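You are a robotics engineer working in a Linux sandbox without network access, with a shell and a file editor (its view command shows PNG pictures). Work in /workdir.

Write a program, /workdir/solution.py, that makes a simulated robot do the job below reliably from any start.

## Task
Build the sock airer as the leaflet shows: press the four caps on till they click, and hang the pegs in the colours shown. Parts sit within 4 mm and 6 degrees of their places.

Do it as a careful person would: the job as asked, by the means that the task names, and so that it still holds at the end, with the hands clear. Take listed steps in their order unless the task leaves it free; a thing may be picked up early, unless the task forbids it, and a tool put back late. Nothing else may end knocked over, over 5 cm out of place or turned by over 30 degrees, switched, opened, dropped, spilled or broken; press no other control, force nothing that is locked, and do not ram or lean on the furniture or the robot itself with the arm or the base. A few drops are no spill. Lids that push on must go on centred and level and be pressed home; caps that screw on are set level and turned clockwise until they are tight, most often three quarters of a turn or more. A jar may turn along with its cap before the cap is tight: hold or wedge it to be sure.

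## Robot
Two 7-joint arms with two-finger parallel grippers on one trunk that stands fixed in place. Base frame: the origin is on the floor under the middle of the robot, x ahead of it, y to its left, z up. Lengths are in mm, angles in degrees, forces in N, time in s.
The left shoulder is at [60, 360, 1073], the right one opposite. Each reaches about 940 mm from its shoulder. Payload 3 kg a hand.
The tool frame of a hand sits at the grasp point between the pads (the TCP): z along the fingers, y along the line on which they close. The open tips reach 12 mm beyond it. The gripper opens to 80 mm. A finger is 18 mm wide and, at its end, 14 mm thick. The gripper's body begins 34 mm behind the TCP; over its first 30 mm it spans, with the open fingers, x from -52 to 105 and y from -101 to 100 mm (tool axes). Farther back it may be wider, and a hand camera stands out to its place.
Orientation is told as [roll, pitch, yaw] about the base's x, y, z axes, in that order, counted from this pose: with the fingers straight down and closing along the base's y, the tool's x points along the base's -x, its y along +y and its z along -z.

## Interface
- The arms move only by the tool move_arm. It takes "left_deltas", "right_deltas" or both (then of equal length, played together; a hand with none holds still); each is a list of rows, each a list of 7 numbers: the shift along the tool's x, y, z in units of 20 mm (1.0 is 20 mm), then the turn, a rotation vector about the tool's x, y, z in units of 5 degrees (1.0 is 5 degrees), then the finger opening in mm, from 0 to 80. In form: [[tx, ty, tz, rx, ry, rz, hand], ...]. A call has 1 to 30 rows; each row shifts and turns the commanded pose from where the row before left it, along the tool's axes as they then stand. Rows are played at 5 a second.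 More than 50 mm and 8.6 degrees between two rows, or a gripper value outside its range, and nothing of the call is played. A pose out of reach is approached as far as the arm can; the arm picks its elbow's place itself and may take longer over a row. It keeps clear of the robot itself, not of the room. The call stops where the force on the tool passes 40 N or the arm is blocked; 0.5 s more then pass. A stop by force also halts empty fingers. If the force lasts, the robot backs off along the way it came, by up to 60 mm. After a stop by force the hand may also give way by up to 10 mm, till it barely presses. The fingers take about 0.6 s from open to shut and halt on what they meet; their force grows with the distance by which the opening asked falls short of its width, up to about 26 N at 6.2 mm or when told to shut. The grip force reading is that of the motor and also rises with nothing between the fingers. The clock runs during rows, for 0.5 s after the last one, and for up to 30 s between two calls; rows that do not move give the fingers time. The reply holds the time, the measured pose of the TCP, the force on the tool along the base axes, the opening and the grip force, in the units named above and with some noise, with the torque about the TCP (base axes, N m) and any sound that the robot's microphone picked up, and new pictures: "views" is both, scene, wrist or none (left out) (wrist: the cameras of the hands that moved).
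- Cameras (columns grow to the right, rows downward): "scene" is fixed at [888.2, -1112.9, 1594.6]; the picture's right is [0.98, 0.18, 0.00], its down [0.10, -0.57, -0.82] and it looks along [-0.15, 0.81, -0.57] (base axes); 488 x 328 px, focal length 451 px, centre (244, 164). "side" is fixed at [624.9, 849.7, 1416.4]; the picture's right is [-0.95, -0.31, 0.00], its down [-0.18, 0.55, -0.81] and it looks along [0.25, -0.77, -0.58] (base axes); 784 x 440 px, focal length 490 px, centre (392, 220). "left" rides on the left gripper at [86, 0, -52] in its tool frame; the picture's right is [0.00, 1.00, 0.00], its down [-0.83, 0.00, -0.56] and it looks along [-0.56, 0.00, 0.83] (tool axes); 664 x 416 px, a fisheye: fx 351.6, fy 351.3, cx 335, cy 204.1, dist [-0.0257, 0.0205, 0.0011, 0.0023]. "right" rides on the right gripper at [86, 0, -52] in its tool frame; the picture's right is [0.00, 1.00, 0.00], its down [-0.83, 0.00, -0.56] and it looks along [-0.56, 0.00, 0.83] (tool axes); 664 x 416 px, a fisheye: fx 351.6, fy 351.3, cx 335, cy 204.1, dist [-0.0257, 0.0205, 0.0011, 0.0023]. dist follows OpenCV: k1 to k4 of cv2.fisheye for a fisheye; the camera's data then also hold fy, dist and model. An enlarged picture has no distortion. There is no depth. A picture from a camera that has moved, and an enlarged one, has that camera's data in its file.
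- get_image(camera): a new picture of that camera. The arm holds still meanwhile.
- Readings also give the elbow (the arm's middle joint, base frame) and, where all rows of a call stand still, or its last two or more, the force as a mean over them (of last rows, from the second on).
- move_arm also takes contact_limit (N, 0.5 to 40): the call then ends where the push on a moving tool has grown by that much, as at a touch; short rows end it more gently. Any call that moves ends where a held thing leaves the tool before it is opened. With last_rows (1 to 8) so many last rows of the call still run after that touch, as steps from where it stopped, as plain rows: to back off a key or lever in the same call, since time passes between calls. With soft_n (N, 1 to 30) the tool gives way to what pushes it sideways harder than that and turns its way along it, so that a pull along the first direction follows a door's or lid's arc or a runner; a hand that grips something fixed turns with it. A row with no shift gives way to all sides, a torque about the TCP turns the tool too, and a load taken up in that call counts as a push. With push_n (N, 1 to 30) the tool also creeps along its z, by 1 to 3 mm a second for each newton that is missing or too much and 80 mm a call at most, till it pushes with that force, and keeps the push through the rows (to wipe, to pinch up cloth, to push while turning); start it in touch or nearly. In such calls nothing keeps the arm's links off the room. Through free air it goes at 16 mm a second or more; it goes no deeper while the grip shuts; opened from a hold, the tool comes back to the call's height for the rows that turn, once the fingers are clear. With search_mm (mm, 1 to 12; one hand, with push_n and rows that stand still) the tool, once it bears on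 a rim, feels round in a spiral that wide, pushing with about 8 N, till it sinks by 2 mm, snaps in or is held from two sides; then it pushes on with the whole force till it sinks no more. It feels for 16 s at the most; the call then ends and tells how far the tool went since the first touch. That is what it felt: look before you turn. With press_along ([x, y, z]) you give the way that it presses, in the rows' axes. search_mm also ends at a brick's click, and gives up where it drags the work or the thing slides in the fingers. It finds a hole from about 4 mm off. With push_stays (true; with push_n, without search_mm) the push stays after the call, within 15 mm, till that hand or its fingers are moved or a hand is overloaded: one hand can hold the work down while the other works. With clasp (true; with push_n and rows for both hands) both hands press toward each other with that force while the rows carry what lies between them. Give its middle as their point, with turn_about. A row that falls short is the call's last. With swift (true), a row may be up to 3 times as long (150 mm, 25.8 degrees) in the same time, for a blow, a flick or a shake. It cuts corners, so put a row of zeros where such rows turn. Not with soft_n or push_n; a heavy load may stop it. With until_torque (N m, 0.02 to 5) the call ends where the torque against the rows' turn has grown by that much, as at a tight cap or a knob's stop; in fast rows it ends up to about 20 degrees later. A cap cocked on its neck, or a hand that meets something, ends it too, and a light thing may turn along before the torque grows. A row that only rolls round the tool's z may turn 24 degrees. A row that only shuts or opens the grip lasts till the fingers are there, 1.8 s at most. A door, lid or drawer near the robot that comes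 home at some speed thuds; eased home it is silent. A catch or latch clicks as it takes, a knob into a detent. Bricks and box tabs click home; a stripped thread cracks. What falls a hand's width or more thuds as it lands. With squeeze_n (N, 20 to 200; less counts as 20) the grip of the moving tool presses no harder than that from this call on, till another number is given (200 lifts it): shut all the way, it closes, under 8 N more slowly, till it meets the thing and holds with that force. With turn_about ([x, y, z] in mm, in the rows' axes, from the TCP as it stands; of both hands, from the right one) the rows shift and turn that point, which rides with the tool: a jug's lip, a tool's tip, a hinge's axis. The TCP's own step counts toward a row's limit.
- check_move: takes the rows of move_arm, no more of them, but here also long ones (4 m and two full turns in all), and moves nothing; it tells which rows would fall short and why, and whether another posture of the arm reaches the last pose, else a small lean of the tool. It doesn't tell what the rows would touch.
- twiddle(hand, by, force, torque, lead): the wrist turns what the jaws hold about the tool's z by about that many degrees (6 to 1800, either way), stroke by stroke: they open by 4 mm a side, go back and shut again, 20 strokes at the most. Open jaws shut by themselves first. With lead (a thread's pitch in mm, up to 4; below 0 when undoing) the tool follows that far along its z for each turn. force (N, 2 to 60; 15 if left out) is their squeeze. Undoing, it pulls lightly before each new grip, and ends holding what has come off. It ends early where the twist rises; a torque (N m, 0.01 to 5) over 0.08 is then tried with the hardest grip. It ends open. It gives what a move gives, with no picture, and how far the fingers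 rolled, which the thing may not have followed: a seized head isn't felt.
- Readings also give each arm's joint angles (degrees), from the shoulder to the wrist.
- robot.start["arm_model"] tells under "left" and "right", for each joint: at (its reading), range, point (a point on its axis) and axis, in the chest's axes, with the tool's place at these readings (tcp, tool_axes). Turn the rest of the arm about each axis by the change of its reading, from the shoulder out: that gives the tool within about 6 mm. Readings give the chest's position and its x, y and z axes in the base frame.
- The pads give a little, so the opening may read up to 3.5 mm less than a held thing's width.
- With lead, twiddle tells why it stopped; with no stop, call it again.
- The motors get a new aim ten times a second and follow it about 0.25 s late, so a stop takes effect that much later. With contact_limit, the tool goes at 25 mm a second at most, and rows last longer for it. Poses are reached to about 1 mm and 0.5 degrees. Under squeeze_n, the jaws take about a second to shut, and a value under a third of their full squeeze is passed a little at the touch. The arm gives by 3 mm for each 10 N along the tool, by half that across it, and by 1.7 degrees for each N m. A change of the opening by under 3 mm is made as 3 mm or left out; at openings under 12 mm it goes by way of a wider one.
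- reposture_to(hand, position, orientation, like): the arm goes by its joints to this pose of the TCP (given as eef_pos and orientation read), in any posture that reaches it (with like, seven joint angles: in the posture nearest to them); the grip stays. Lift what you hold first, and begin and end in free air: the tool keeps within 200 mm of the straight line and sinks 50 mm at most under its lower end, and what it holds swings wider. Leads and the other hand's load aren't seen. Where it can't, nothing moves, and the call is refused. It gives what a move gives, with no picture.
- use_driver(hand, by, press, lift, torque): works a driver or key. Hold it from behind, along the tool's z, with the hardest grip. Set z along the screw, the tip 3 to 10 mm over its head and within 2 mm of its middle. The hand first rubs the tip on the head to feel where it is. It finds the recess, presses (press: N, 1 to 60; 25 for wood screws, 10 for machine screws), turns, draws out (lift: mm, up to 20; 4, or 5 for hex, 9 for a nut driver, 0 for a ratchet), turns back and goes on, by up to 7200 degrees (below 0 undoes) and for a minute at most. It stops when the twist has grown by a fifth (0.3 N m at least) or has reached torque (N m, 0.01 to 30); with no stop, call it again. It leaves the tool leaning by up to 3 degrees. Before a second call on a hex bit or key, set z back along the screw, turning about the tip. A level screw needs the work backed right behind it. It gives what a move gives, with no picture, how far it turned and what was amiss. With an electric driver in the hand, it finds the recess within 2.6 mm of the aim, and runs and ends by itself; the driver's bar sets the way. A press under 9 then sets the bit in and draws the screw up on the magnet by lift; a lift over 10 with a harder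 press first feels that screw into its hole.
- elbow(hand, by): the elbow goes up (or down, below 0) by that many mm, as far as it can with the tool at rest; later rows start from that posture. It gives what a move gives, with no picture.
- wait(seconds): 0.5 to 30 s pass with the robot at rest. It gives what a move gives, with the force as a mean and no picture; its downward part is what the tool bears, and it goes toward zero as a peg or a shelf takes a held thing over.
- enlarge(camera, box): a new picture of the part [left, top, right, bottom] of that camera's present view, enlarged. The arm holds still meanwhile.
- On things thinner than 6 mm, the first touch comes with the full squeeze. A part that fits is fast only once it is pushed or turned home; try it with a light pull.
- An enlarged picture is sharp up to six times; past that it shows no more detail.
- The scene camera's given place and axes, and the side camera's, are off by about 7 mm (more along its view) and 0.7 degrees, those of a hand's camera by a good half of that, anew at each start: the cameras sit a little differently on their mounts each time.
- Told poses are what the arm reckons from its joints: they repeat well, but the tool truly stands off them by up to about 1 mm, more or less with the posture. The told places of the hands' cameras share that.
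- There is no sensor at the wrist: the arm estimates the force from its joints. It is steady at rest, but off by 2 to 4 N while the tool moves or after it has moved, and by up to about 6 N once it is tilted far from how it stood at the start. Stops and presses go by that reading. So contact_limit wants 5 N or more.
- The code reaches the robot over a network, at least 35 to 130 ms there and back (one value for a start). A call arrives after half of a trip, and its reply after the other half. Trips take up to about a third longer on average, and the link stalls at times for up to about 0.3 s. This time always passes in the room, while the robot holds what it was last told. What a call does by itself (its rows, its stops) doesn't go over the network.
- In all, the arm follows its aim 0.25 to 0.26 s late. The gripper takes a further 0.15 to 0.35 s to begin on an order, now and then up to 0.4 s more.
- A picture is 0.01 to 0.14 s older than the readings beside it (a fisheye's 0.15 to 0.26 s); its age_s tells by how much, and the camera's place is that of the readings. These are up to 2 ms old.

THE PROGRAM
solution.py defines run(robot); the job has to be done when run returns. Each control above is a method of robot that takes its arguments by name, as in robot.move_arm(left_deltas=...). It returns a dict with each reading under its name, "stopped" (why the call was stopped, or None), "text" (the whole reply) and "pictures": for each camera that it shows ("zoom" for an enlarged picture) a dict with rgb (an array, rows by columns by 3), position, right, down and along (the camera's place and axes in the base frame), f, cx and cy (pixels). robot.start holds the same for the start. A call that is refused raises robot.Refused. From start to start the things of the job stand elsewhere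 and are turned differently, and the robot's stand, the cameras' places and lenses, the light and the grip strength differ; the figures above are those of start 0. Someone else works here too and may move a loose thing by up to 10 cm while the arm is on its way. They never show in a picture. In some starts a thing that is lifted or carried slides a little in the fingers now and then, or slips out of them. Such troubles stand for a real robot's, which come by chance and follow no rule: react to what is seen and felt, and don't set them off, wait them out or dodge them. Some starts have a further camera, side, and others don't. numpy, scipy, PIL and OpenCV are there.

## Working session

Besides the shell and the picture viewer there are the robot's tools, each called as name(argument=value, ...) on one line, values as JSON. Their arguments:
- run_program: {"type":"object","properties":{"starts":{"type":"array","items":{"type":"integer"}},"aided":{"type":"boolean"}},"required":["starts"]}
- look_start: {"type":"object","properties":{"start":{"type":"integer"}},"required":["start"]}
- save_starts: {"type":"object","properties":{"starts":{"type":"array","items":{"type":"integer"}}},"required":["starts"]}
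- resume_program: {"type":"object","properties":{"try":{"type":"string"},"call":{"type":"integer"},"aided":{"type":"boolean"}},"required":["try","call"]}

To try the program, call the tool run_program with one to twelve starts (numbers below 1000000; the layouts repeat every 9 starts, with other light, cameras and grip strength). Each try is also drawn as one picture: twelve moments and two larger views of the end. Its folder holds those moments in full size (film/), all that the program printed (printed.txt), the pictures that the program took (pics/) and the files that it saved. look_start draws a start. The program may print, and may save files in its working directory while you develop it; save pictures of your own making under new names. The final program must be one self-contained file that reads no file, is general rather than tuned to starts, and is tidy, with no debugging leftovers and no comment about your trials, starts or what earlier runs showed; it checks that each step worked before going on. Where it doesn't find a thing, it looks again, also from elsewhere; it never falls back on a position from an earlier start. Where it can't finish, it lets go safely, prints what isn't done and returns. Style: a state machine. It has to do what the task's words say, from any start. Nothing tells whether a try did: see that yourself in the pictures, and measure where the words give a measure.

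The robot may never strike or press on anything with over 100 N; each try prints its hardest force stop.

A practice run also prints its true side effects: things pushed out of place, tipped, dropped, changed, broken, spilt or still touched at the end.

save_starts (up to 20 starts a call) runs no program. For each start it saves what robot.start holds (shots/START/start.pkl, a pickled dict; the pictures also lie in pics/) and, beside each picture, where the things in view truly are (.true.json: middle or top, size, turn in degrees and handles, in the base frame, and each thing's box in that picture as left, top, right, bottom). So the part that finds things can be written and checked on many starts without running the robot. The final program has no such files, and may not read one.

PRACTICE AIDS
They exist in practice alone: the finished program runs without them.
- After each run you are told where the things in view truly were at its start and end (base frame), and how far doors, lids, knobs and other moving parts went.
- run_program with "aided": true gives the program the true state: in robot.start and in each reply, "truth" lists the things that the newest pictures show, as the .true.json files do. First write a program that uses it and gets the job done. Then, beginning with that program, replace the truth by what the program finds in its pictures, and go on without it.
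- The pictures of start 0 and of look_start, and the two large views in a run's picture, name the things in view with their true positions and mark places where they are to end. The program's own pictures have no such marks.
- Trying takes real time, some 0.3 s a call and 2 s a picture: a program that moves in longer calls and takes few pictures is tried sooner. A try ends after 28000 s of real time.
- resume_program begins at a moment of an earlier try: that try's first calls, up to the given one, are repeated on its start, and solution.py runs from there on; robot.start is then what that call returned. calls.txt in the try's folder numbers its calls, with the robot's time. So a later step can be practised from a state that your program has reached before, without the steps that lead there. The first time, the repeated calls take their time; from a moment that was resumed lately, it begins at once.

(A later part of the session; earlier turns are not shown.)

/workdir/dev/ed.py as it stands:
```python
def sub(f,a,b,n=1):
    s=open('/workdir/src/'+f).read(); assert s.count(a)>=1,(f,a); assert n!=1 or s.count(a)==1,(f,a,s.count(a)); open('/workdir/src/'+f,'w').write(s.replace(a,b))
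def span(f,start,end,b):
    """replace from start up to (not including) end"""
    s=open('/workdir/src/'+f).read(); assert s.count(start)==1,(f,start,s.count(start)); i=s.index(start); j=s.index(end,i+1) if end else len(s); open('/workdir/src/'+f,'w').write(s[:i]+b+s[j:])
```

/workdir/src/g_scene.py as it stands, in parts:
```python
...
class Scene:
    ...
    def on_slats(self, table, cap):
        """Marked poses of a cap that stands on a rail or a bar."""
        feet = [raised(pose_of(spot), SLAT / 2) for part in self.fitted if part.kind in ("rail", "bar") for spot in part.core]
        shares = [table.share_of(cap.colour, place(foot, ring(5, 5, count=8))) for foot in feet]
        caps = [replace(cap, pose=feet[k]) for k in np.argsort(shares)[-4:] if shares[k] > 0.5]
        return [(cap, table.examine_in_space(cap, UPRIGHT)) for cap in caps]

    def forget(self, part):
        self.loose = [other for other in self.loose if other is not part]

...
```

```bash
cd /workdir; cat src/g_scene.py src/hi_fishing.py
```

```text
# --------------------------------------------------------------------------
# What is known about the table, and the leaflet's steps
# --------------------------------------------------------------------------

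SURE, LIKELY = 0.7, 0.52     # the marks at which a part is taken at once, and at which it is taken at all
CAP_SHADING = 2.45


@dataclass(eq=False)
class Job:
    """One part to be fitted."""
    name: str
    kind: str
    colour: str
    seat: np.ndarray     # where the part belongs, in the base's frame
    on: tuple = ()       # the jobs whose parts carry this one
    part: Part = None    # the part, once it is on
    clicked: bool = False
    done: bool = False
    doubted: bool = False
    given_up: bool = False


def leaflet_jobs(peg_colours):
    """The leaflet's steps in order; peg_colours gives each bar's colours from left to right."""
    level = TRAY_FLOOR + LEG_SHOULDER
    legs = {(row, side): Job(f"{row} {side} leg", "leg", "white", pose_of((x, y, TRAY_FLOOR)))
            for side, y in SIDES.items() for row, x in ROWS.items()}
    rails = {side: Job(f"{side} rail", "rail", "grey", pose_of((0, y, level + SLAT / 2)),
                       (legs["far", side], legs["near", side])) for side, y in SIDES.items()}
    bars = {row: Job(f"{row} bar", "bar", "wood", flat_pose(x, 0, level + 1.5 * SLAT, 90),
                     (rails["left"], rails["right"])) for row, x in ROWS.items()}
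    caps = [Job(f"{row} {side} cap", "cap", "teal", pose_of((x, SIDES[side], level + 2 * SLAT)), (bars[row],))
            for row, x in ROWS.items() for side in ("left", "right")]
    pegs = [Job(f"{colour} peg {k + 1} of the {row} bar", "peg", colour,
                pose_of((x, y, level + 2 * SLAT - PEG_NECK)), (bars[row],))
            for row, x in ROWS.items() for k, (y, colour) in enumerate(zip(PEG_HOLES, peg_colours[row]))]
    return [*legs.values(), *rails.values(), *bars.values(), *caps, *pegs]


class Scene:
    def __init__(self):
        self.base = None
        self.loose, self.jobs = [], []
        self.block, self.backdrop = [], []
        self.clue = None                      # where a missing part seems to be
        self.ground = np.zeros(MAP_SIZE)      # how far each cell is from the table's edge or the leaflet

    @property
    def next_job(self):
        return next((job for job in self.jobs if not (job.done or job.given_up)), None)

    @property
    def fitted(self):
        return [job.part for job in self.jobs if job.part]

    @property
    def airer(self):
        return [self.base] + self.fitted if self.base else []

    def boxes(self, *without):
        """All that stands on the table."""
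        parts = [part for part in self.airer + self.loose if part not in without]
        return self.block + self.backdrop + [item for part in parts for item in part.boxes]

    def parts_for(self, job):
        return [part for part in self.loose if part.is_like(job)]

    def job_for(self, part):
        return next(job for job in self.jobs if part.is_like(job) and not job.part)

    def pegs_round(self, part):
        """The pegs that may be in the hand's way to a fallen part: those on the bars, or those in the block."""
        if self.rides(part):
            return [peg for peg in self.fitted if peg.kind == "peg"]
        return [peg for peg in self.loose if peg.in_block and peg is not part]

    def unhang(self, peg):
        """Counts a hung peg among the fallen parts, so that it is laid aside."""
        job = next(job for job in self.jobs if job.part is peg)
        job.part, job.done, peg.askew = None, False, True
        self.loose.append(peg)

    def doubt(self, job):
        """A part that is missed once is sought at its place on the base; missed again, it has to be fitted anew."""
        job.part.pose = self.base.pose @ job.seat
        if job.doubted and not any(other.part for other in self.jobs if job in other.on and other.kind == "cap"):
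            job.part, job.done = None, False
            for other in self.jobs:
                if not all(support.part for support in other.on):
                    other.part, other.done = None, False
        job.doubted = not job.doubted

    def move_base(self, pose):
        change = pose @ inverse(self.base.pose)
        for part in self.airer + list(filter(self.rides, self.loose)):
            part.pose = change @ part.pose

    @contextmanager
    def airer_at(self, site):
        """Supposes for a moment that the airer stands there."""
        before = [(part, part.pose) for part in self.airer + self.loose]
        self.move_base(site)
        try:
            yield
        finally:
            for part, pose in before:
                part.pose = pose

    def goal(self, job):
        """Where the job's part has to go, as its supports stand."""
        pose = self.base.pose @ job.seat
        if not job.on or not all(support.part for support in job.on):
            return pose
        if len(job.on) == 1:
            bar = job.on[0].part.pose
            level = flat_pose(*bar[:2, 3], self.goal(job.on[0])[2, 3], heading(bar[:3, 0]))
            return level @ inverse(job.on[0].seat) @ job.seat
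        pins = np.array([self.pin(job, support.part) for support in job.on])
        return flat_pose(*pins.mean(0)[:2], pose[2, 3], heading(pins[0] - pins[1]))

    def pin(self, job, part):
        """Where the pin for a slat stands on this leg, or in this rail."""
        if part.kind == "leg":
            return place(part.pose, (LEG_LENGTH - 15) * UP)
        holes = place(part.pose, grid((SOCKET_X, -SOCKET_X), (0,), (SLAT / 2,)))
        return min(holes, key=lambda hole: np.linalg.norm(hole - place(self.base.pose, job.seat[:3, 3])))

    def find_base(self, views):
        table = TableMap(views, [item for part in self.fitted for item in part.boxes])
        found = table.find("base", "teal", 0, np.eye(4))
        if self.base:
            again = Part("base", "teal", self.base.pose)
            found.append((again, table.examine(again)))
        base, mark = max(found, key=lambda item: item[1], default=(None, 0))
        if mark < 0.4:
            raise Trouble("the base is not to be seen")
        yaw, before = heading(base.pose[:3, 0]), heading(self.base.pose[:3, 0]) if self.fitted else 0
        base.pose = flat_pose(*base.pose[:3, 3], before + wrapped(yaw - before, 180))
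        self.base = self.base or base
        self.move_base(base.pose)

    def take_stock(self, views):
        """Finds the base and the loose parts anew; gives the kinds of those that are missing."""
        self.find_base(views)
        table = TableMap(views, [item for part in self.airer for item in part.boxes])
        known, self.loose, self.clue = self.loose, [], None
        found = [item for (kind, colour), count in self.missing().items()
                 for item in table.find(kind, colour, count, RESTING[kind][0])]
        for part, mark in sorted(found, key=lambda item: -item[1]):
            if mark > SURE and self.missing()[part.kind, part.colour] and self.has_room_for(part):
                self.loose.append(part)
        self.locate_block()
        self.backdrop = []
        self.ground, self.backdrop = TableMap(views, widened(self.boxes(), 3)).ground()
        self.loose = [part for part in self.loose if self.is_on_table(part)]
        for kind, colour in sorted(self.missing().elements(), key=lambda item: item[0] == "cap"):
            found += [item for resting in RESTING[kind][1:] for item in table.find(kind, colour, 0, resting)]
            self.seek(table, Part(kind, colour, np.eye(4), askew=True), [part for part, mark in found if mark > 0.45], known)
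        self.locate_block()
        return list(self.missing().elements())

    def missing(self):
        wanted = Counter((job.kind, job.colour) for job in self.jobs if not (job.part or job.given_up))
        return wanted - Counter((part.kind, part.colour) for part in self.loose)

    def is_on_table(self, part):
        return self.ground[cells_of(part.centre)] > 0

    def has_room_for(self, part):
        return all(overlap(part, other) < (0.3 if part.askew or other.askew else 0.05) for other in self.loose + self.airer)

    def is_in_tray(self, part):
        return np.all(np.abs(place(inverse(self.base.pose), part.core)[:, :2]) < TRAY_HALF, axis=1).any()

    def rides(self, part):
        return part.askew and self.is_in_tray(part)

    def could_rest(self, part):
        if part.askew:
            plausible = part.off_level > 5 or self.is_in_tray(part)
        else:
            plausible = part.in_block or Boxes(self.block).distance(part.centre) > 0
        return plausible and self.has_room_for(part) and self.is_on_table(part)

    def seek(self, table, wanted, doubtful, known):
        """Looks for a part that is not plainly in view: it may have fallen on something, or be hidden."""
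        alike = [item for part in self.loose + self.airer for item in part.boxes
                 if likeness(np.array(COLOURS[part.colour]), wanted.colour) > 0.3]
        points = table.cloud(wanted.colour, self.backdrop + widened(alike, 3))
        known = [part for part in known if part.is_like(wanted) and self.has_room_for(part)
                 and table.share_of("table", part.core) < 0.45]
        guesses = [replace(part) for part in doubtful + known if part.is_like(wanted)
                   and all(overlap(part, other) < 0.6 for other in self.loose)]
        poses = table.free_guesses(wanted.kind, points) + [part.pose for part in guesses if not part.askew]
        guesses += [replace(wanted, pose=pose) for pose in poses]
        marked = [(part, table.examine_in_space(part, FREE if part.askew else FLAT) - 0.05 * part.askew
                   + 0.08 * any(part.in_block and overlap(part, other) > 0.8 for other in known)) for part in guesses]
        marked += self.in_tray(table, wanted, [part for part, mark in marked if mark > 0.3])
        if wanted.kind == "cap":
            marked += self.on_slats(table, wanted)
        elif wanted.kind != "peg":       # it may lie close against others of its colour
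            rest = TableMap(table.views, table.blockers + widened(alike, 3))
            found = rest.find(wanted.kind, wanted.colour, 0, RESTING[wanted.kind][0])
            marked += [(part, mark - 0.1) for part, mark in found]
        marked = [(part, mark) for part, mark in marked if self.could_rest(part)]
        part, _ = max(marked + [(part, LIKELY) for part in known + [None]], key=lambda item: item[1])
        if part:
            self.loose.append(part)
        if part and part.askew:
            self.clue = part.centre
        elif not part and len(points) >= 5:
            self.clue = np.median(points, axis=0)

    def in_tray(self, table, wanted, guesses):
        """Marked poses of a part on the tray's floor. A cap has the tray's colour, and shows only by its shading."""
        floor = TABLE + TRAY_FLOOR
        if wanted.kind == "cap":
            rims, sockets = self.base.boxes[1:5], self.base.boxes[5:]
            spot, shading = table.shadiest_spot(self.base, widened(rims + self.boxes(self.base), 2) + widened(sockets, 8))
            return [(replace(wanted, pose=pose_of((*spot[:2], floor))), LIKELY + (shading - CAP_SHADING) / 10)]
        parts = [replace(wanted, pose=flat_pose(*part.centre[:2], floor, heading(-part.pose[:3, part.shape.axis]))
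                         @ LAID_DOWN[part.kind][0]) for part in guesses if self.rides(part) and part.centre[2] < floor + 30]
        return [(part, table.examine_in_space(part, FLAT)) for part in parts]

    def on_slats(self, table, cap):
        """Marked poses of a cap that stands on a rail or a bar."""
        feet = [raised(pose_of(spot), SLAT / 2) for part in self.fitted if part.kind in ("rail", "bar") for spot in part.core]
        shares = [table.share_of(cap.colour, place(foot, ring(5, 5, count=8))) for foot in feet]
        caps = [replace(cap, pose=feet[k]) for k in np.argsort(shares)[-4:] if shares[k] > 0.5]
        return [(cap, table.examine_in_space(cap, UPRIGHT)) for cap in caps]

    def forget(self, part):
        self.loose = [other for other in self.loose if other is not part]

    def locate_block(self):
        pegs = [part for part in self.loose if part.in_block]
        feet = np.array([peg.pose[:3, 3] for peg in pegs])
        if pegs and Boxes(self.block).distance(feet).max() > 0:
            self.block = block_round(pegs)



# --------------------------------------------------------------------------
# Fishing a part out of a tight place
# --------------------------------------------------------------------------

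PALM = pose_of(-70 * UP)
JAW_OPENINGS = (44, 80)
DRAG_GAP = 3.0       # between the finger tips and a part that they are about to press on


@dataclass
class Touches:
    """Tool poses from which the fingers would shift a part, and its poses once they have."""
    opening: float
    tools: np.ndarray
    strokes: np.ndarray      # how the hand moves meanwhile
    outcomes: np.ndarray
    costs: np.ndarray
    presses: bool = False    # the finger tips come down on the part before the stroke

    def only(self, which):
        return replace(self, tools=self.tools[which], strokes=self.strokes[which], outcomes=self.outcomes[which],
                       costs=self.costs[which])

    @property
    def worth(self):
        return np.exp(-self.costs).sum()


@dataclass
class Catch:
    """An arm, one touch on a part, and the way from it out to free air."""
    arm: Arm
    part: Part
    touch: Touches
    way_out: list

    def room_from(self, other):
        return hand_room(np.array(self.way_out), self.touch.opening, Boxes(other.boxes)).min()


def poses_of(positions, axes=np.eye(3)):
    poses = np.tile(np.eye(4), (len(positions), 1, 1))
    poses[:, :3, :3], poses[:, :3, 3] = axes, positions
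    return poses


def swivels(points, angles, shifts):
    """The motions that turn things about these points, and then shift them."""
    turns = Rotation.from_rotvec(np.outer(angles, UP), degrees=True).as_matrix()
    return poses_of(points + shifts, turns) @ poses_of(-points)


def fingers_at(part, pose, spots, yaws, chance):
    """Tool poses at spots on a part's axis, at any lean, with the tips below the axis; the lower, the surer."""
    deepest = place(LAID_DOWN[part.kind][0], spots)[:, 2] + 1
    leans, sinks = chance.uniform(-28, 58, len(spots)), chance.uniform(TIP_GAP + 2, deepest)
    axes = Rotation.from_euler("ZY", np.c_[yaws, leans], degrees=True).as_matrix() @ FINGERS_DOWN
    offsets = np.outer(tip_reach(leans) - sinks, UP) - axes[:, :, 2] * (6, 6, 0)
    return poses_of(place(pose, spots) + offsets, axes), 0.3 * np.clip(7 - sinks, 0, None)


def random_pinches(part, opening, chance, count):
    """The jaws may shut askew and off centre: they gather the part up as they shut."""
    skews, asides = chance.uniform(-1, 1, (2, count)) * [[55], [opening / 2 - 12]]
    if part.kind == "cap":
        pose, spots = pose_of(part.centre - CAP_HEIGHT / 2 * UP), np.tile(part.shape.centre, (count, 1))
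        in_line, skews = chance.uniform(0, 360, count), 0 * skews
    else:
        pose, spots = part.pose @ twists(part.kind, part.pose)[0], chance.choice(part.shape.core[2:-1], count)
        in_line = heading(pose[:3, part.shape.axis]) + chance.choice((0, 180), count)
    tools, costs = fingers_at(part, pose, spots, in_line, chance)
    jaws = swivels(tools[:, :3, 3], skews, 0)[:, :3, :3] @ tools[:, :3, 1:2]
    motions = swivels(place(pose, spots), skews, asides[:, None] * jaws[..., 0])
    costs += np.abs(skews) / 25 + np.abs(asides) / 12
    return Touches(opening, motions @ tools, np.zeros((count, 3)), motions @ pose, costs)


def random_nudges(part, chance, count):
    """The shut fingers push the part at its side or at an end, and it swings as it slides."""
    shape, is_cap = part.shape, part.kind == "cap"
    at_end, from_last = chance.random((2, count)) < [[0.3 * (not is_cap)], [0.5]]
    slants = chance.uniform(-1, 1, count) * np.where(at_end, 8, 90 if is_cap else 45)
    headings = heading(part.pose[:3, shape.axis]) + 180 * from_last + 90 * ~at_end + slants
    ways = np.c_[np.cos(np.radians(headings)), np.sin(np.radians(headings)), np.zeros(count)]
    spots = shape.core[np.where(at_end, -1 * from_last, chance.integers(0, len(shape.core), count))]
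    spots = np.tile(shape.centre, (count, 1)) if is_cap else spots
    yaws = headings + 90 * chance.integers(0, 4, count) + chance.uniform(-1, 1, count) * np.where(at_end, 12, 45)
    tools, costs = fingers_at(part, part.pose, spots, yaws, chance)
    lengths, run_ups, asides = chance.uniform((15, 0, -10), (70, 14, 10), (count, 3)).T
    lengths *= 1 + at_end
    tools = shifted(tools, (asides * at_end)[:, None] * np.cross(ways, UP) - (18 + run_ups[:, None]) * ways)
    points, outcomes = place(part.pose, spots), np.tile(part.pose, (count, 1, 1))
    for step in [lengths[:, None] * ways / 6] * 6:
        levers = points - spread(outcomes, shape.centre[None])[:, 0]
        swings = np.cross(levers, step)[:, 2] / (np.sum(levers ** 2, axis=1) + (0.4 * shape.length) ** 2)
        points, outcomes = points + step, swivels(points, np.degrees(swings) * ~at_end, step) @ outcomes
    return Touches(0, tools, (lengths + run_ups)[:, None] * ways, outcomes, costs + lengths / 100)


def random_drags(part, chance, count):
    """The shut fingers press on a flat part and draw it lengthwise, which needs no room beside it."""
    lengthwise = part.pose[:3, part.shape.axis]
    tops = chance.choice(part.core[1:15], count) + (part.centre[2] - TABLE + DRAG_GAP) * UP
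    yaws, leans, asides, lengths = chance.uniform((0, -28, -9, -140), (360, 58, 9, 140), (count, 4)).T
    axes = Rotation.from_euler("ZY", np.c_[yaws, leans], degrees=True).as_matrix() @ FINGERS_DOWN
    edges = TIP * axes[:, :, 2] - FINGER_HALF * axes[:, :, 0] * np.sign(axes[:, 2:, 0])
    tools = poses_of(tops - edges + np.outer(asides, np.cross(lengthwise, UP)), axes)
    strokes = np.outer(lengths, lengthwise)
    costs = 1.5 + np.abs(asides) / 6 + np.abs(lengths) / 200
    return Touches(0, tools, strokes, poses_of(strokes) @ part.pose, costs, presses=True)


class Angler:
    """Finds pinches on a part, and ways to them, among all that stands there but the ignored parts."""

    def __init__(self, scene, part, ignored=()):
        self.scene, self.part, self.ignored = scene, part, ignored
        others = scene.boxes(part, *ignored)
        self.others, self.obstacles = Boxes(others), Boxes(others + part.boxes)
        # The part touches what it lies on, so its bulk is taken a little less than it is.
        self.bulk = np.vstack([balls(points, min(ball_room(place(part.pose, points), 0, self.others), radius) - 2)
                               for points, radius in ((part.shape.skin, 0), (part.shape.core, 5.5))])
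        self.chance = np.random.default_rng()

    def touches(self, count):
        """The sets of touches for which there is room."""
        for opening in JAW_OPENINGS:
            pinches = random_pinches(self.part, opening, self.chance, count)
            pinches = pinches.only(self.has_room(pinches.outcomes))
            for jaws in map(finger_balls, np.linspace(opening, 10, 4)):
                pinches = pinches.only(ball_room(spread(pinches.tools, jaws[:, :3]), jaws[:, 3], self.others) > 0.5)
            yield pinches.only(hand_room(pinches.tools, opening, self.obstacles) > 0.8)

    def has_room(self, poses):
        return ball_room(spread(poses, self.bulk[:, :3]), self.bulk[:, 3], self.others) > 0.8

    def room(self, tools, touches):
        """The clearance of the hand at these poses, with the part that each touch has put in it."""
        held = spread(tools @ inverse(touches.tools) @ touches.outcomes, self.bulk[:, :3])
        return np.minimum(hand_room(tools, touches.opening, self.obstacles), ball_room(held, self.bulk[:, 3], self.others))

    def reaches(self, arm, tools, guess=None):
        """Which of these poses the arm can take, and its postures there."""
        if not len(tools):
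            return np.zeros(0, bool), np.zeros((0, 7))
        postures, margins = arm.kinematics.solve(tools, guess, 16 if guess is None else 4)
        return (margins > 0) & (arm_room(arm, postures, self.obstacles) > 0), postures

    def prospects(self, arms, count=4000):
        """Each arm with the touches that it can reach; the best first."""
        found = []
        for touches in self.touches(count):
            touches = touches.only(slice(count // 12))
            for arm in arms:
                reached, postures = self.reaches(arm, touches.tools)
                if touches.strokes.any():
                    reached &= self.reaches(arm, shifted(touches.tools, touches.strokes), postures)[0]
                if reached.any():
                    found.append((arm, touches.only(reached)))
        return sorted(found, key=lambda item: -item[1].worth)

    def promising(self, arms):
        return self.prospects(arms)

    def catch(self, arms):
        for arm, touches in self.promising(arms):
            root, way = self.wriggle(arm, touches)
            if way:
                touch = touches.only([root])
                return Catch(arm, self.part, touch, [shifted(way[0], touch.strokes[0])] + self.smoothed(way, touch))
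        return None

    def wriggle(self, arm, touches, rounds=90, brood=300):
        """Grows a tree of small steps from the touches till one gets to where the hand can rise freely."""
        chance, poses = self.chance, touches.tools
        roots, parents = np.arange(len(poses)), np.full(len(poses), -1)
        rooms, postures = self.room(poses, touches), self.reaches(arm, poses)[1]
        for _ in range(rounds):
            palms = (poses @ PALM)[:, :3, 3]
            _, cells, crowds = np.unique(np.c_[palms // 15, poses[:, :2, 1] // 0.12], axis=0,
                                         return_inverse=True, return_counts=True)
            outward = np.linalg.norm((palms - self.scene.base.centre)[:, :2], axis=1)
            odds = np.exp(outward / 25 + np.minimum(rooms, 8) / 4 - touches.costs[roots]) / crowds[cells.ravel()] ** 2
            picked = chance.choice(len(poses), brood, p=odds / odds.sum())
            turns = Rotation.from_rotvec(chance.uniform(-2.5, 2.5, (brood, 3)), degrees=True).as_matrix()
            steps = poses_of(chance.uniform(-8, 8, (brood, 3)) * chance.choice((0.4, 1), (brood, 1)), turns)
            new = poses[picked] @ PALM @ steps @ inverse(PALM)
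            new_rooms = self.room(new, touches.only(roots[picked]))
            keep = np.flatnonzero(new_rooms > np.minimum(rooms[picked], 3))
            reached, new_postures = self.reaches(arm, new[keep], postures[picked[keep]])
            keep = keep[reached]
            free = len(poses) + np.flatnonzero(new_rooms[keep] > 15)
            poses, postures = np.vstack([poses, new[keep]]), np.vstack([postures, new_postures[reached]])
            rooms = np.r_[rooms, new_rooms[keep]]
            roots, parents = np.r_[roots, roots[picked[keep]]], np.r_[parents, picked[keep]]
            for rise in range(20, 260, 20):
                free = free[self.room(raised(poses[free], rise), touches.only(roots[free])) > 15]
            if len(free):
                chain = [min(free, key=lambda k: touches.costs[roots[k]])]
                while parents[chain[0]] >= 0:
                    chain.insert(0, parents[chain[0]])
                return chain[0], list(poses[chain])
        return None, None

    def smoothed(self, way, touch):
        for _, k in itertools.product(range(8), range(1, len(way) - 1)):
            middle = between(way[k - 1], way[k + 1], 0.5)
            before, after = self.room(np.array([way[k], middle]), touch)
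            way[k] = middle if after >= min(before, 6) else way[k]
        return way


class Nudger(Angler):
    """Finds nudges that bring a part to where it can be pinched."""

    def touches(self, count):
        is_flat = self.part.kind in ("leg", "rail", "bar") and not self.part.askew
        for sample in (random_nudges, random_drags)[:1 + is_flat]:
            nudges = sample(self.part, self.chance, 3 * count)
            nudges = nudges.only(self.has_room(nudges.outcomes))
            nudges = nudges.only(self.scene.ground[cells_of(spread(nudges.outcomes, self.part.shape.core))].min(1) > 5)
            nudges = nudges.only(self.room(nudges.tools, nudges) > 1.5)
            for share in np.linspace(1, 0, 10, endpoint=False):
                tools = raised(shifted(nudges.tools, share * nudges.strokes), -(DRAG_GAP + 1) * nudges.presses)
                nudges = nudges.only(hand_room(tools, 0, self.others) > 1)
            yield nudges

    def room(self, tools, touches):
        return hand_room(tools, 0, self.obstacles)

    def promising(self, arms):
        """Of each arm's best nudges, those after which a hand can reach a pinch."""
        found = []
        for arm, nudges in self.prospects(arms):
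            nudges = nudges.only(np.argsort(nudges.costs - np.linalg.norm(nudges.strokes, axis=1) / 50)[:30])
            anglers = (Angler(self.scene, replace(self.part, pose=pose), [self.part, *self.ignored])
                       for pose in nudges.outcomes)
            worths = np.array([sum(touches.worth for _, touches in angler.prospects(arms, 800)) for angler in anglers])
            if worths.any():
                costs = nudges.costs - np.log(np.clip(worths, 1e-3, 4))
                found.append((arm, replace(nudges, costs=costs).only((worths > 0) & (costs < costs.min() + 1.5))))
        return sorted(found, key=lambda item: item[1].costs.min())


def way_to_free(part, hauler, tactic):
    """The airer's way to the place where this tactic works best on the part, or None."""
    scene, arms, choices = hauler.scene, hauler.arms, []
    ignored = scene.pegs_round(part)
    for cost, way in hauler.ways_aside():
        with scene.airer_at(way[-1]):
            prospects = tactic(scene, part, ignored).prospects(arms, 2000)
        if prospects:
            choices.append((cost - min(np.log(prospects[0][1].worth), 3), way))
    ways = (way for _, way in sorted(choices, key=lambda choice: choice[0]) if hauler.can_go_and_return(way))
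    for way in itertools.islice(ways, 5):
        with scene.airer_at(way[-1]):
            if tactic(scene, part, ignored).catch(arms):
                return way
    return None
```

```bash
cd /workdir; cat dev/mk.py dev/dbg.py dev/ld.py dev/lg.sh dev/show.sh
```

```text
"""mk.py STOP_AFTER STOP_SETBACKS [run call STATE]"""
import sys,ld,base64,glob
s=ld.source()+'\n\n'+open('/workdir/dev/dbg.py').read()
s+='\nSTOP_AFTER, STOP_SETBACKS = %s, %s\n'%tuple(sys.argv[1:3])
if len(sys.argv)>3:
    f=glob.glob('/workdir/runs/%s/s%04d.pkl'%(sys.argv[3].replace('_','_start'),int(sys.argv[4])))[0]
    s+='RESUME = (%s, %r, %r)\n'%(sys.argv[4],base64.b64encode(open(f,'rb').read()),sys.argv[5])
import os
s+=os.environ.get('X','')+'\n'
open('/workdir/solution.py','w').write(s)
# ---- development logging
import pickle, time, sys, base64
np.set_printoptions(precision=1, suppress=True, linewidth=200)
LOG = open('log.txt', 'w')
_print = print
def log(*a):
    _print(*a, file=LOG, flush=True)
def print(*a):
    log('  PRINT', *a)
    if not str(a[0]).startswith(('Fitted', 'Pegs')): _print(*a)
class Spy:
    def __init__(s, robot): s.r = robot; s.n = 0; s.t = 0; s.Refused = robot.Refused; s.start = robot.start; s.truth = []; s.state = ''; s.best = s.troubles = 0; s.told = set()
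    def __getattr__(s, name):
        f = getattr(s.r, name)
        def call(**k):
            s.n += 1
            r = f(**k); s.t = r.get('time', s.t)
            if r.get('truth') and r.get('pictures'):
                s.truth = r['truth']
                with open('truth.pkl', 'ab') as out: pickle.dump((s.n, s.t, s.truth), out)
                B = getattr(s, 'B', None) if 'B' in s.__dict__ else None
                if B and B.scene.jobs and B.scene.base and s.state != 'look_round':
                    for t in s.truth:
                        P = [p for p in B.scene.airer + B.scene.loose if p.kind in t['name'].split()[-1] and (p.kind != 'peg' or p.colour in t['name'])]
                        if P:
                            p = min(P, key=lambda p: np.linalg.norm(p.centre - t['centre'])); key = tuple(np.round(np.array(t['centre']) / 8))
                            if np.linalg.norm(p.centre - t['centre']) > (2.5 if any(a.load is p for a in B.arms) else 7) and key not in s.told:
                                s.told.add(key); log('   !! #%d' % s.n, t['name'], 'is at', t['centre'], 'model', p.centre, 'HELD' if any(a.load is p for a in B.arms) else '')
            if name == 'move_arm':
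                h = 'left' if 'left_deltas' in k else 'right'
                extra = [l for l in r['text'].split('\n') if not l.startswith(('left_', 'right_', 'time', 'chest', 'left j', 'right j', 'stops so', 'truth'))]
                o = k.get('contact_limit', '')
                if o or r['stopped'] or r.get('heard') or r[h + '_grip_width'] < 1 or np.abs(np.array(k[h + '_deltas'])).max() == 0:
                    log('   #%d t=%.0f' % (s.n, s.t), h[0], o, r[h + '_eef_pos'], 'F', r[h + '_ft_force'], 'w', r[h + '_grip_width'], 'STOP' if 'as much as was asked' in str(r['stopped']) else 'STOPPED ' + r['stopped'][:150] if r['stopped'] else '', 'HEARD ' + r['heard'] if r.get('heard') else '')
            return r
        return call
_fit = fit_shape
def shape_name(shape):
    return next((k for k, v in SHAPES.items() if v is shape), 'peg_above' if shape is PEG_ABOVE_BLOCK else 'other')
def pack(v):
    d = dict(v.__dict__); d['rgb'] = cv2.imencode('.png', v.rgb.astype(np.uint8))[1]; return d
def fit_shape(sights, colour, pose, slack, reach=5.0, frame=np.eye(3), pivot=None, blockers=()):
    f = _fit(sights, colour, pose, slack, reach, frame, pivot, blockers)
    SPY.best = max(SPY.best, f.support) if SPY.state == 'align' and frame[0, 0] != 1 else 0
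    if SPY.state not in ('take_stock', 'look_round') and colour:
        v, shape = sights[0]; c = shape.centre if pivot is None else place(inverse(pose), pivot); kind = shape_name(shape)
        at = place(f.pose, shape.centre if kind != 'peg_above' else SHAPES['peg'].centre)
        T = [t for t in SPY.truth if kind[:3] in t['name'].split()[-1]]
        e = min((at - t['centre'] for t in T), key=np.linalg.norm, default=None)
        if not hasattr(v, 'number'):
            v.number = SPY.n; pickle.dump(pack(v), open('v%04d.pkl' % SPY.n, 'wb'))
        with open('fits.pkl', 'ab') as out:
            pickle.dump(dict(n=v.number, state=SPY.state, kind=kind, colour=colour, pose=pose, slack=slack, reach=reach, frame=frame, pivot=pivot, blockers=list(blockers), fit=(f.pose, f.support, f.seen)), out)
        if not (SPY.state == 'align' and frame[0, 0] != 1): log('   fit #%d %s %.2f/%d e%.1f' % (v.number, kind, f.support, f.seen, f.firm[0]), 'moved', place(f.pose, c) - place(pose, c), Rotation.from_matrix(f.pose[:3, :3] @ pose[:3, :3].T).as_rotvec(degrees=True), '' if e is None or np.linalg.norm(e) > 30 else 'err %s' % e)
    return f
_find_load = Arm.find_load
def find_load(a, view, blockers):
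    h = a.hold; n = SPY.fits = 0; t = time.process_time()
    _find_load(a, view, blockers)
    d = a.hold @ inverse(h); at = a.load.centre
    T = [t for t in SPY.truth if a.load.kind[:3] in t['name'].split()[-1]]
    e = min((at - t['centre'] for t in T), key=np.linalg.norm, default=None)
    log('   load #%d %s best %.2f' % (SPY.n, a.load.kind, SPY.best), 'slid', d[:3, 3], Rotation.from_matrix(d[:3, :3]).as_rotvec(degrees=True), '' if e is None or np.linalg.norm(e) > 30 else 'err %s' % e, 'cpu %.1f' % (time.process_time() - t))
    SPY.best = 0
Arm.find_load = find_load
def dump_state(B):
    keep = B.robot, B.views; B.robot = None; B.views = []
    for a in B.arms: a.robot = None
    def plain(o, memo):
        if id(o) in memo: return memo[id(o)]
        if isinstance(o, State): return {'__s': o.name}
        if isinstance(o, (list, tuple)): return type(o)(plain(x, memo) for x in o)
        if type(o).__name__ in ('Builder', 'Arm', 'Kinematics', 'Scene', 'Part', 'Job', 'Transfer', 'Planner', 'Grasp', 'Haul', 'Hauler', 'Catch', 'Touches'):
            d = memo[id(o)] = {'__c': type(o).__name__}
            for k, v in o.__dict__.items(): d[k] = plain(v, memo)
            return d
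        return o
    pickle.dump(plain(B, {}), open('s%04d.pkl' % SPY.n, 'wb'))
    B.robot, B.views = keep
    for a in B.arms: a.robot = B.robot
def load_state(data):
    def build(o, memo):
        if id(o) in memo: return memo[id(o)]
        if isinstance(o, (list, tuple)): return type(o)(build(x, memo) for x in o)
        if isinstance(o, dict) and '__s' in o: return State[o['__s']]
        if isinstance(o, dict) and '__c' in o:
            x = memo[id(o)] = object.__new__(globals()[o['__c']])
            for k, v in o.items():
                if k != '__c': x.__dict__[k] = build(v, memo)
            return x
        return o
    return build(data, {})
class Halt(BaseException): pass
def traced(name):
    f = getattr(Builder, name)
    def g(B):
        SPY.state = name; SPY.B = B; t = time.process_time()
        if name in ('choose', 'recover', 'align', 'reach', 'retrieve'): dump_state(B)
        if name == 'choose' and sum(j.done for j in B.scene.jobs) >= STOP_AFTER: raise Halt
        if name == 'take_stock': pickle.dump([pack(v) for v in B.views], open('round%04d.pkl' % SPY.n, 'wb')); dump_state(B)
        log('%s #%d t=%.0f' % (name.upper(), SPY.n, SPY.t))
        try: r = f(B)
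        except Trouble as e:
            log('  TROUBLE', e)
            SPY.troubles += 1
            if SPY.troubles >= STOP_SETBACKS: print('halt', name, e); raise Halt
            _print('#%d' % SPY.n, end=' ')
            raise
        if name == 'take_stock': log('  STOCK', dict(Counter(p.kind for p in B.scene.loose)), 'base', B.scene.base.pose[:2, 3], round(heading(B.scene.base.pose[:3, 0])), 'cpu %.0f' % (time.process_time() - t))
        if r.name == 'MOVE_BASE': log('  HAUL', B.haul.arm.name, B.scene.base.pose[:2, 3], round(heading(B.scene.base.pose[:3, 0])), '->', B.haul.site[:2, 3], round(heading(B.haul.site[:3, 0])), 'cpu %.0f' % (time.process_time() - t))
        if r.name in ('FISH', 'NUDGE'): C = B.catch; log('  WAY', C.arm.name, len(C.way_out), C.way_out[1][:3, 3], 'stroke', C.touch.strokes[0], 'out', C.way_out[-1][:3, 3], 'cost %.1f' % C.touch.costs[0], 'outcome', place(C.touch.outcomes[0], C.part.shape.centre), np.round(100 * C.touch.outcomes[0][:3, C.part.shape.axis]), 'cpu %.0f' % (time.process_time() - t))
        if name in ('choose', 'retrieve', 'bring_home', 'make_room') and B.transfer and r.name in ('REACH', 'SIGHT_SEAT', 'FISH'):
            T = B.transfer; e = (B.scene.goal(T.job) if T.job else T.spot) @ T.last_twist @ T.grasp.pose
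            d = lambda p: '(%d,%d) y%d l%d' % (*p[:2, 3], heading(-p[:3, 0]), np.degrees(np.arcsin(p[2, 0])))
            log('  PLAN %s %s %s -> %s %s m%d o%d/%d cpu %.0fs' % (T.arm.name, T.part.kind, d(T.pick), T.job.name if T.job else 'SPOT', d(e), T.mark, T.first_opening, T.last_opening, time.process_time() - t))
        return r
    setattr(Builder, name, g)
for _s in State:
    if _s is not State.DONE: traced(_s.name.lower())
STOP_AFTER, STOP_SETBACKS, RESUME = 99, 99, None
def FIXUP(B):
    B.scene.__dict__.setdefault("clue", None); B.transfer = None; B.detours = 0
    for a in B.arms: a.__dict__.setdefault('span', 0); a.__dict__.setdefault('popped', False)
    B.planner.__dict__.setdefault('failed_picks', [])
    B.hauler = Hauler(B.scene, B.arms); B.__dict__.setdefault('stray', None); B.catch = None
    for j in B.scene.jobs: j.__dict__.setdefault('clicked', j.done); j.__dict__.setdefault('doubted', False)
    B.scene.block = [(p, h - (7, 7, 0) if h[:2].min() > 50 else h) for p, h in B.scene.block]

def run(robot):
    global SPY
    SPY = Spy(robot)
    try:
        if RESUME:
            B = load_state(pickle.loads(base64.b64decode(RESUME[1]))); B.robot = SPY; SPY.n = RESUME[0]
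            for a in B.arms: a.robot = SPY
            B.setbacks = 0
            FIXUP(B)
            B.run(State[RESUME[2]])
        else:
            Builder(SPY).run()
    except Halt:
        print('halted at', SPY.n)
    except Exception:
        import traceback; log(traceback.format_exc()); _print('CRASH', traceback.format_exc()[-250:])
    import resource
    log('END t=%.0f calls %d cpu %.0f rss %d' % (SPY.t, SPY.n, time.process_time(), resource.getrusage(resource.RUSAGE_SELF).ru_maxrss / 1024))

_swivel = Arm.swivel
def swivel(a, postures):
    q, p, t = a.joints, a.pose, SPY.t
    _swivel(a, postures)
    log('  SWIVEL', a.name, len(postures), p[:3, 3], q.round(), '->', a.joints.round(), 'off %.0f' % np.abs(a.joints - postures[-1]).max(), 'moved %.1f %.1f' % apart(p, a.pose), 'dt %.1f' % (SPY.t - t))
Arm.swivel = swivel
# ---- drop injection
DROPS = None     # kind -> chance per carry
SKIP = ()        # kinds that are left where they fall
import zlib
_travel = Builder.travel
def travel(B, arm, target, opening=None, onward=()):
    if DROPS and arm.load and SPY.state in ('align', 'lay_down') and apart(arm.pose, target)[0] > 60:
        if 'rng' not in SPY.__dict__: SPY.rng = np.random.default_rng(zlib.crc32(np.array(SPY.start['left_eef_pos']).tobytes()) + SEED); SPY.dropped = Counter()
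        job = B.transfer.job
        if job and not SPY.dropped[job.name] and SPY.rng.random() < DROPS.get(arm.load.kind, 0):
            SPY.dropped[job.name] += 1
            for o in B.arms:
                if o is not arm: B.park(o)
            poses = [arm.pose] + paced([arm.pose] + B.planner.route(arm, target), ROW_SHIFT)
            k = int(len(poses) * SPY.rng.uniform(*DROP_SPAN)); rows = []
            for i, (a, b) in enumerate(zip(poses, poses[1:])):
                c = inverse(a) @ b
                rows.append([*c[:3, 3] / 20, *Rotation.from_matrix(c[:3, :3]).as_rotvec(degrees=True) / 5, 0 if i < k - 1 else arm.span + 14])
            rows = (rows + [[0] * 6 + [arm.span + 14]] * 3)[:k + 3]
            log('  DROP', job.name, 'row', k, 'of', len(poses), poses[min(k, len(poses) - 1)][:3, 3]); _print('drop', job.name, end='; ')
            load = arm.load; arm.load = None; arm.play(rows); arm.grip(0); arm.load = load; SPY.lost = job
            SPY.troubles -= 1
            arm.check_load()
    return _travel(B, arm, target, opening, onward)
Builder.travel = travel
SEED, DROP_SPAN = 0, (0.1, 1.0)
_take_stock = Builder.take_stock
def take_stock(B):
    r = _take_stock(B)
    for p in B.scene.loose:
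        if p.askew or p.kind in ('cap', 'peg') and not p.upright: log('  FALLEN', p.kind, p.colour, p.centre, 'axis', np.round(100 * p.pose[:3, p.shape.axis]), 'askew' * p.askew)
    job = SPY.__dict__.get('lost')
    if job and job.kind in SKIP:
        if B.searches < 2 and r is not State.CHOOSE or B.searches == 0 and len(B.views) == 4:
            B.searches = 1
            if len(B.views) == 4: return State.LOOK_CLOSER
        B.scene.jobs.remove(job); SPY.lost = None; B.stale, B.searches, B.setbacks = False, 0, 0
        B.scene.loose = [p for p in B.scene.loose if p.upright and not p.askew]
        return State.CHOOSE
    return r
Builder.take_stock = take_stock
import glob,sys
def source(upto='zzz'):
    return ''.join(open(f).read() for f in sorted(glob.glob('/workdir/src/*.py')) if f.split('/')[-1]<upto)
if __name__=='__main__':
    s=source()
    for extra in sys.argv[1:]: s+='\n\n'+open(extra).read()
    open('/workdir/solution.py','w').write(s)
#!/bin/bash
# lg.sh run_start [width] : compact log
f=$(ls -d /workdir/runs/${1/_/_start}* | head -1)/log.txt
sed -e "s/  */ /g; s/\[ /[/g" $f | grep -v -E "^(REACH|GRASP|LAY_DOWN|RELEASE|VERIFY|INSERT|CHOOSE)| PRINT Fitted" | cut -c1-${2:-200}
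show () 
{ 
    ./lg.sh $1 140 | awk -v a="$2" -v b="$3" '{ if (match($0,/#[0-9]+/)) n=substr($0,RSTART+1,RLENGTH-1)+0; if (n>=a && n<=b) print }' | grep -v -E "^(ALIGN|SIGHT)"
}
```

```bash
cd /workdir; cp -r src src_ctx13a; cd dev; cat > /tmp/e.py <<'EOF'
from ed import *
sub('g_scene.py','''        if wanted.kind == "cap":
            marked += self.on_slats(table, wanted)
        elif wanted.kind != "peg":       # it may lie close against others of its colour
''','''        if wanted.kind not in ("cap", "peg"):       # it may lie close against others of its colour
''')
span('g_scene.py','    def on_slats(','    def forget(','')
EOF
cat ed.py; PYTHONPATH=. python3 /tmp/e.py; grep -n "on_slats\|def forget" ../src/g_scene.py; sed -n 222,236p ../src/g_scene.py; python3 mk.py 4 6 033_409 96 LOOK_ROUND; ls ../runs | tail -15
```

```text
def sub(f,a,b,n=1):
    s=open('/workdir/src/'+f).read(); assert s.count(a)>=1,(f,a); assert n!=1 or s.count(a)==1,(f,a,s.count(a)); open('/workdir/src/'+f,'w').write(s.replace(a,b))
def span(f,start,end,b):
    """replace from start up to (not including) end"""
    s=open('/workdir/src/'+f).read(); assert s.count(start)==1,(f,start,s.count(start)); i=s.index(start); j=s.index(end,i+1) if end else len(s); open('/workdir/src/'+f,'w').write(s[:i]+b+s[j:])
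225:    def forget(self, part):
                         @ LAID_DOWN[part.kind][0]) for part in guesses if self.rides(part) and part.centre[2] < floor + 30]
        return [(part, table.examine_in_space(part, FLAT)) for part in parts]

    def forget(self, part):
        self.loose = [other for other in self.loose if other is not part]

    def locate_block(self):
        pegs = [part for part in self.loose if part.in_block]
        feet = np.array([peg.pose[:3, 3] for peg in pegs])
        if pegs and Boxes(self.block).distance(feet).max() > 0:
            self.block = block_round(pegs)

031_start0
031_start1
032_start303
033_start400
033_start401
033_start402
033_start403
033_start404
033_start405
033_start406
033_start407
033_start408
033_start409
033_start410
033_start411
```

resume_program(try="033_start409", call=96, aided=true)

```text
start 409: the program ran to its end; ended at 445 s after 127 calls; force stops 0; side effects: none; picture: runs/034_start409/film.png
truly, at the start (base frame, mm): teal airer base middle [848.0, 2.0, 758.0], turned -74.0 degrees; white airer leg middle [851.0, 218.0, 748.0], turned -96.0 degrees; white airer leg middle [849.0, 262.0, 748.0], turned -90.0 degrees; white airer leg middle [849.0, 296.0, 748.0], turned -90.0 degrees; white airer leg middle [857.0, 366.0, 748.0], turned -76.0 degrees; grey end rail middle [617.0, 312.0, 746.0], turned 12.0 degrees; wooden peg bar middle [627.0, 15.0, 746.0], turned -98.0 degrees; grey end rail middle [687.0, 285.0, 746.0], turned 9.0 degrees; wooden peg bar middle [687.0, 0.0, 746.0], turned -90.0 degrees; red dolly peg middle [824.0, -250.0, 786.0], turned -88.0 degrees; red dolly peg middle [778.0, -297.0, 786.0], turned -88.0 degrees; yellow dolly peg middle [774.0,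 -207.0, 786.0], turned -88.0 degrees; yellow dolly peg middle [828.0, -340.0, 786.0], turned -88.0 degrees; purple dolly peg middle [780.0, -342.0, 786.0], turned -88.0 degrees; purple dolly peg middle [822.0, -205.0, 786.0], turned -88.0 degrees; blue dolly peg middle [826.0, -295.0, 786.0], turned -88.0 degrees
truly, at the end (base frame, mm): teal airer base middle [686.0, -6.0, 758.0], turned -90.0 degrees; white airer leg middle [614.0, -134.0, 852.0], turned -90.0 degrees; white airer leg middle [757.0, 123.0, 852.0], turned -180.0 degrees; white airer leg middle [612.0, 122.0, 852.0], turned -180.0 degrees; white airer leg middle [760.0, -133.0, 852.0], turned -90.0 degrees; grey end rail middle [617.0, 312.0, 746.0], turned 12.0 degrees; wooden peg bar middle [770.0, -490.0, 746.0], turned -150.0 degrees; grey end rail middle [686.0, 285.0, 746.0], turned 8.0 degrees; wooden peg bar middle [840.0, -524.0, 746.0], turned -150.0 degrees; red dolly peg middle [824.0, -250.0, 786.0], turned -88.0 degrees; red dolly peg middle [778.0, -297.0, 786.0], turned -88.0 degrees; yellow dolly peg middle [774.0, -207.0, 786.0], turned -88.0 degrees; yellow dolly peg middle [828.0, -340.0, 786.0], turned -88.0 degrees; purple dolly peg middle [780.0, -342.0, 786.0], turned -88.0 degrees; purple dolly peg middle [822.0, -205.0, 786.0], turned -88.0 degrees; blue dolly peg middle [826.0, -295.0, 786.0], turned -88.0 degrees
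halted at 223
```

```bash
cd /workdir/dev; ./lg.sh 034_409 170 | head -70
```

```text
LOOK_ROUND #96 t=0
TAKE_STOCK #106 t=197
 STOCK {'peg': 8, 'rail': 2, 'cap': 4, 'leg': 3, 'bar': 2} base [684.7 -5.7] 1 cpu 21
RETRIEVE #106 t=197
MAKE_ROOM #106 t=197
 WAY left 4 [825.3 241.5 773.9] stroke [-34.9 -6. 0. ] out [831.3 242.7 786. ] cost 1.5 outcome [809. 239.2 748. ] [99. 17. -0.] cpu 9
NUDGE #106 t=197
 #107 t=231 l [831.3, 242.5, 785.4] F [-2.8, -0.9, -1.0] w 0.0 
 #108 t=232 l 10 [825.2, 241.6, 774.4] F [-2.4, 0.7, -0.8] w 0.0 
 #109 t=234 l 5 [825.9, 241.3, 770.9] F [-2.7, -0.5, 0.0] w 0.0 STOP 
 #110 t=236 l 20 [791.5, 235.5, 770.6] F [0.2, -0.5, 3.7] w 0.0 
 #111 t=239 l 10 [830.8, 242.7, 783.9] F [-1.2, 0.2, -1.2] w 0.0 
LOOK_ROUND #111 t=239
 #112 t=243 l [428.9, 477.9, 1079.5] F [-0.3, 0.2, -0.6] w 0.0 
TAKE_STOCK #121 t=258
 STOCK {'peg': 8, 'rail': 2, 'cap': 4, 'leg': 3, 'bar': 2} base [685.1 -5.5] 1 cpu 19
 PLAN left leg (715,223) y9 l-20 -> SPOT (770,549) y-90 l-20 m47 o28/28 cpu 2s
 fit #123 leg 0.97/77 e1.0 moved [0. -0.1 0. ] [-0. 0. 0.] err [-2.7 0. 0. ]
 fit #123 rail 0.98/338 e1.0 moved [0.6 0.3 -0. ] [0. 0. -0.1] err [-1.2 0.1 -0. ]
 #125 t=287 l 8.0 [716.1, 222.8, 756.4] F [-2.9, 1.2, -0.4] w 21.6 
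 #126 t=288 l [716.1, 223.1, 756.3] F [-2.7, 1.2, -0.5] w 15.4 
 #129 t=296 l 8.0 [769.6, 548.0, 755.9] F [-1.4, 1.3, 1.0] w 15.4 
 PLAN left leg (770,476) y-90 l39 -> near right leg (613,-125) y-89 l-50 m61 o28/28 cpu 1s
SIGHT_SEAT #131 t=298
 fit #133 base 0.79/299 e0.7 moved [1.1 0.6 0. ] [0. -0. 0.] err [1. 1.1 -0.1]
 fit #135 leg 0.99/190 e1.0 moved [-0.9 -2.4 0. ] [0. 0. 0.1] err [0.1 0.6 0. ]
 #138 t=315 l 8.0 [768.8, 473.0, 756.7] F [-2.7, 1.4, -1.7] w 28.4 
 #142 t=318 l [769.2, 472.8, 755.8] F [-2.1, 1.1, -1.5] w 15.4 
ALIGN #143 t=320
 load #145 leg best 0.96 slid [-1.8 -0. -1.3] [-0.1 0.9 0.1] err [0.2 -0.7 0.6] cpu 0.1
 fit #145 base 0.70/159 e0.7 moved [-1.1 0.4 -0. ] [0. -0. -0.5] err [1.1 0.8 -0.1]
 #147 t=329 l 12 [613.5, -125.2, 830.5] F [-1.1, 0.8, 6.0] w 15.4 
 fit #150 leg 0.87/150 e0.9 moved [0.5 -0.2 -0. ] [0.4 -0.1 0. ] err [-0.3 0.1 -0. ]
 PLAN left leg (800,265) y4 l0 -> SPOT (770,501) y-90 l0 m53 o28/28 cpu 2s
 fit #152 leg 0.96/194 e1.0 moved [1.8 0.3 0. ] [-0. 0. -0.] err [-0.2 -0.5 0. ]
 fit #152 leg 0.84/63 e1.0 moved [1.2 -0.4 0. ] [-0. 0. -0.2] err [-0.6 0. 0. ]
 #157 t=344 l 8.0 [802.1, 266.1, 754.4] F [-0.4, 0.4, -0.2] w 28.4 
 #159 t=348 l [801.7, 266.0, 753.6] F [-1.1, -0.4, -1.0] w 15.4 
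 #162 t=355 l 8.0 [770.9, 500.7, 753.3] F [-1.1, 1.1, 1.8] w 15.4 
 PLAN left leg (770,476) y-90 l39 -> far left leg (756,132) y-89 l-49 m61 o28/28 cpu 0s
SIGHT_SEAT #164 t=358
 fit #166 base 0.80/396 e0.7 moved [0.2 -1.1 -0. ] [0. -0. 0.] err [0.2 -0.1 -0.1]
 fit #168 leg 0.98/196 e1.0 moved [-0.3 -0.7 0. ] [0. 0. -0.5] err [-0.3 0.3 0. ]
 #173 t=370 l 8.0 [769.7, 475.6, 757.5] F [-1.9, 1.6, -2.1] w 28.4 
 #177 t=374 l [770.2, 474.9, 757.9] F [-1.9, 2.2, -2.2] w 15.4 
ALIGN #178 t=375
 load #180 leg best 0.95 slid [-1.3 0.2 -1.2] [-0. 1. 0.] err [0.4 0.2 1.3] cpu 0.1
 fit #180 base 0.86/249 e0.6 moved [0.2 0.9 -0. ] [0. -0. 0.] err [0.5 0.8 -0.1]
 #184 t=384 l 12 [758.1, 133.2, 857.3] F [0.2, 1.4, 1.4] w 15.4 STOP 
 #185 t=386 l 12 [757.8, 132.3, 830.5] F [-1.6, 4.1, 6.3] w 15.4 
 fit #188 leg 0.94/150 e0.9 moved [0.6 0.9 0.1] [0.8 0. 0.1] err [0.6 0.6 0.1]
 PLAN left leg (871,293) y0 l-19 -> SPOT (770,431) y-90 l-20 m57 o28/28 cpu 1s
 fit #190 leg 0.97/153 e1.0 moved [-0.1 -0.1 0. ] [-0. 0. 0.1] err [-0.7 -0.1 0. ]
 #192 t=399 l 8.0 [871.0, 294.5, 756.3] F [-2.6, -1.2, -0.8] w 28.4 
 #196 t=402 l [871.1, 293.9, 756.1] F [-2.9, -1.1, -0.4] w 15.4 
 #199 t=410 l 8.0 [771.7, 431.1, 756.2] F [-0.9, 0.6, 0.2] w 15.4 
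 PLAN left leg (770,406) y-90 l39 -> near left leg (610,130) y-89 l-49 m61 o28/28 cpu 0s
SIGHT_SEAT #201 t=413
 fit #203 base 0.79/261 e0.9 moved [0.8 0.9 0. ] [-0. -0. 0.6] err [1.6 1.7 -0.1]
 fit #205 leg 0.99/194 e1.0 moved [0.2 0. 0. ] [0. -0. -0.4] err [0.2 1. 0. ]
 #210 t=428 l 8.0 [770.7, 405.7, 756.2] F [-0.1, 0.6, -1.7] w 28.4 
 #214 t=431 l [770.6, 406.5, 755.9] F [-1.4, -0.3, -2.6] w 15.4 
ALIGN #215 t=432
 load #217 leg best 0.91 slid [-1.5 0.2 -0.9] [0.2 1.4 -0.1] err [0.1 -0.6 1.2] cpu 0.1
 fit #217 base 0.81/211 e0.8 moved [-0.3 -0.2 -0. ] [0. 0. -0.8] err [-0.4 0.5 -0.1]
 #220 t=442 l 12 [611.7, 131.0, 829.4] F [-1.4, 1.4, 6.9] w 15.4 
 fit #223 leg 0.91/148 e0.9 moved [0. 0.4 -0. ] [1.1 0.1 0. ] err [-0.4 0.4 -0. ]
 PRINT halted at 223
END t=445 calls 223 cpu 64 rss 324
```

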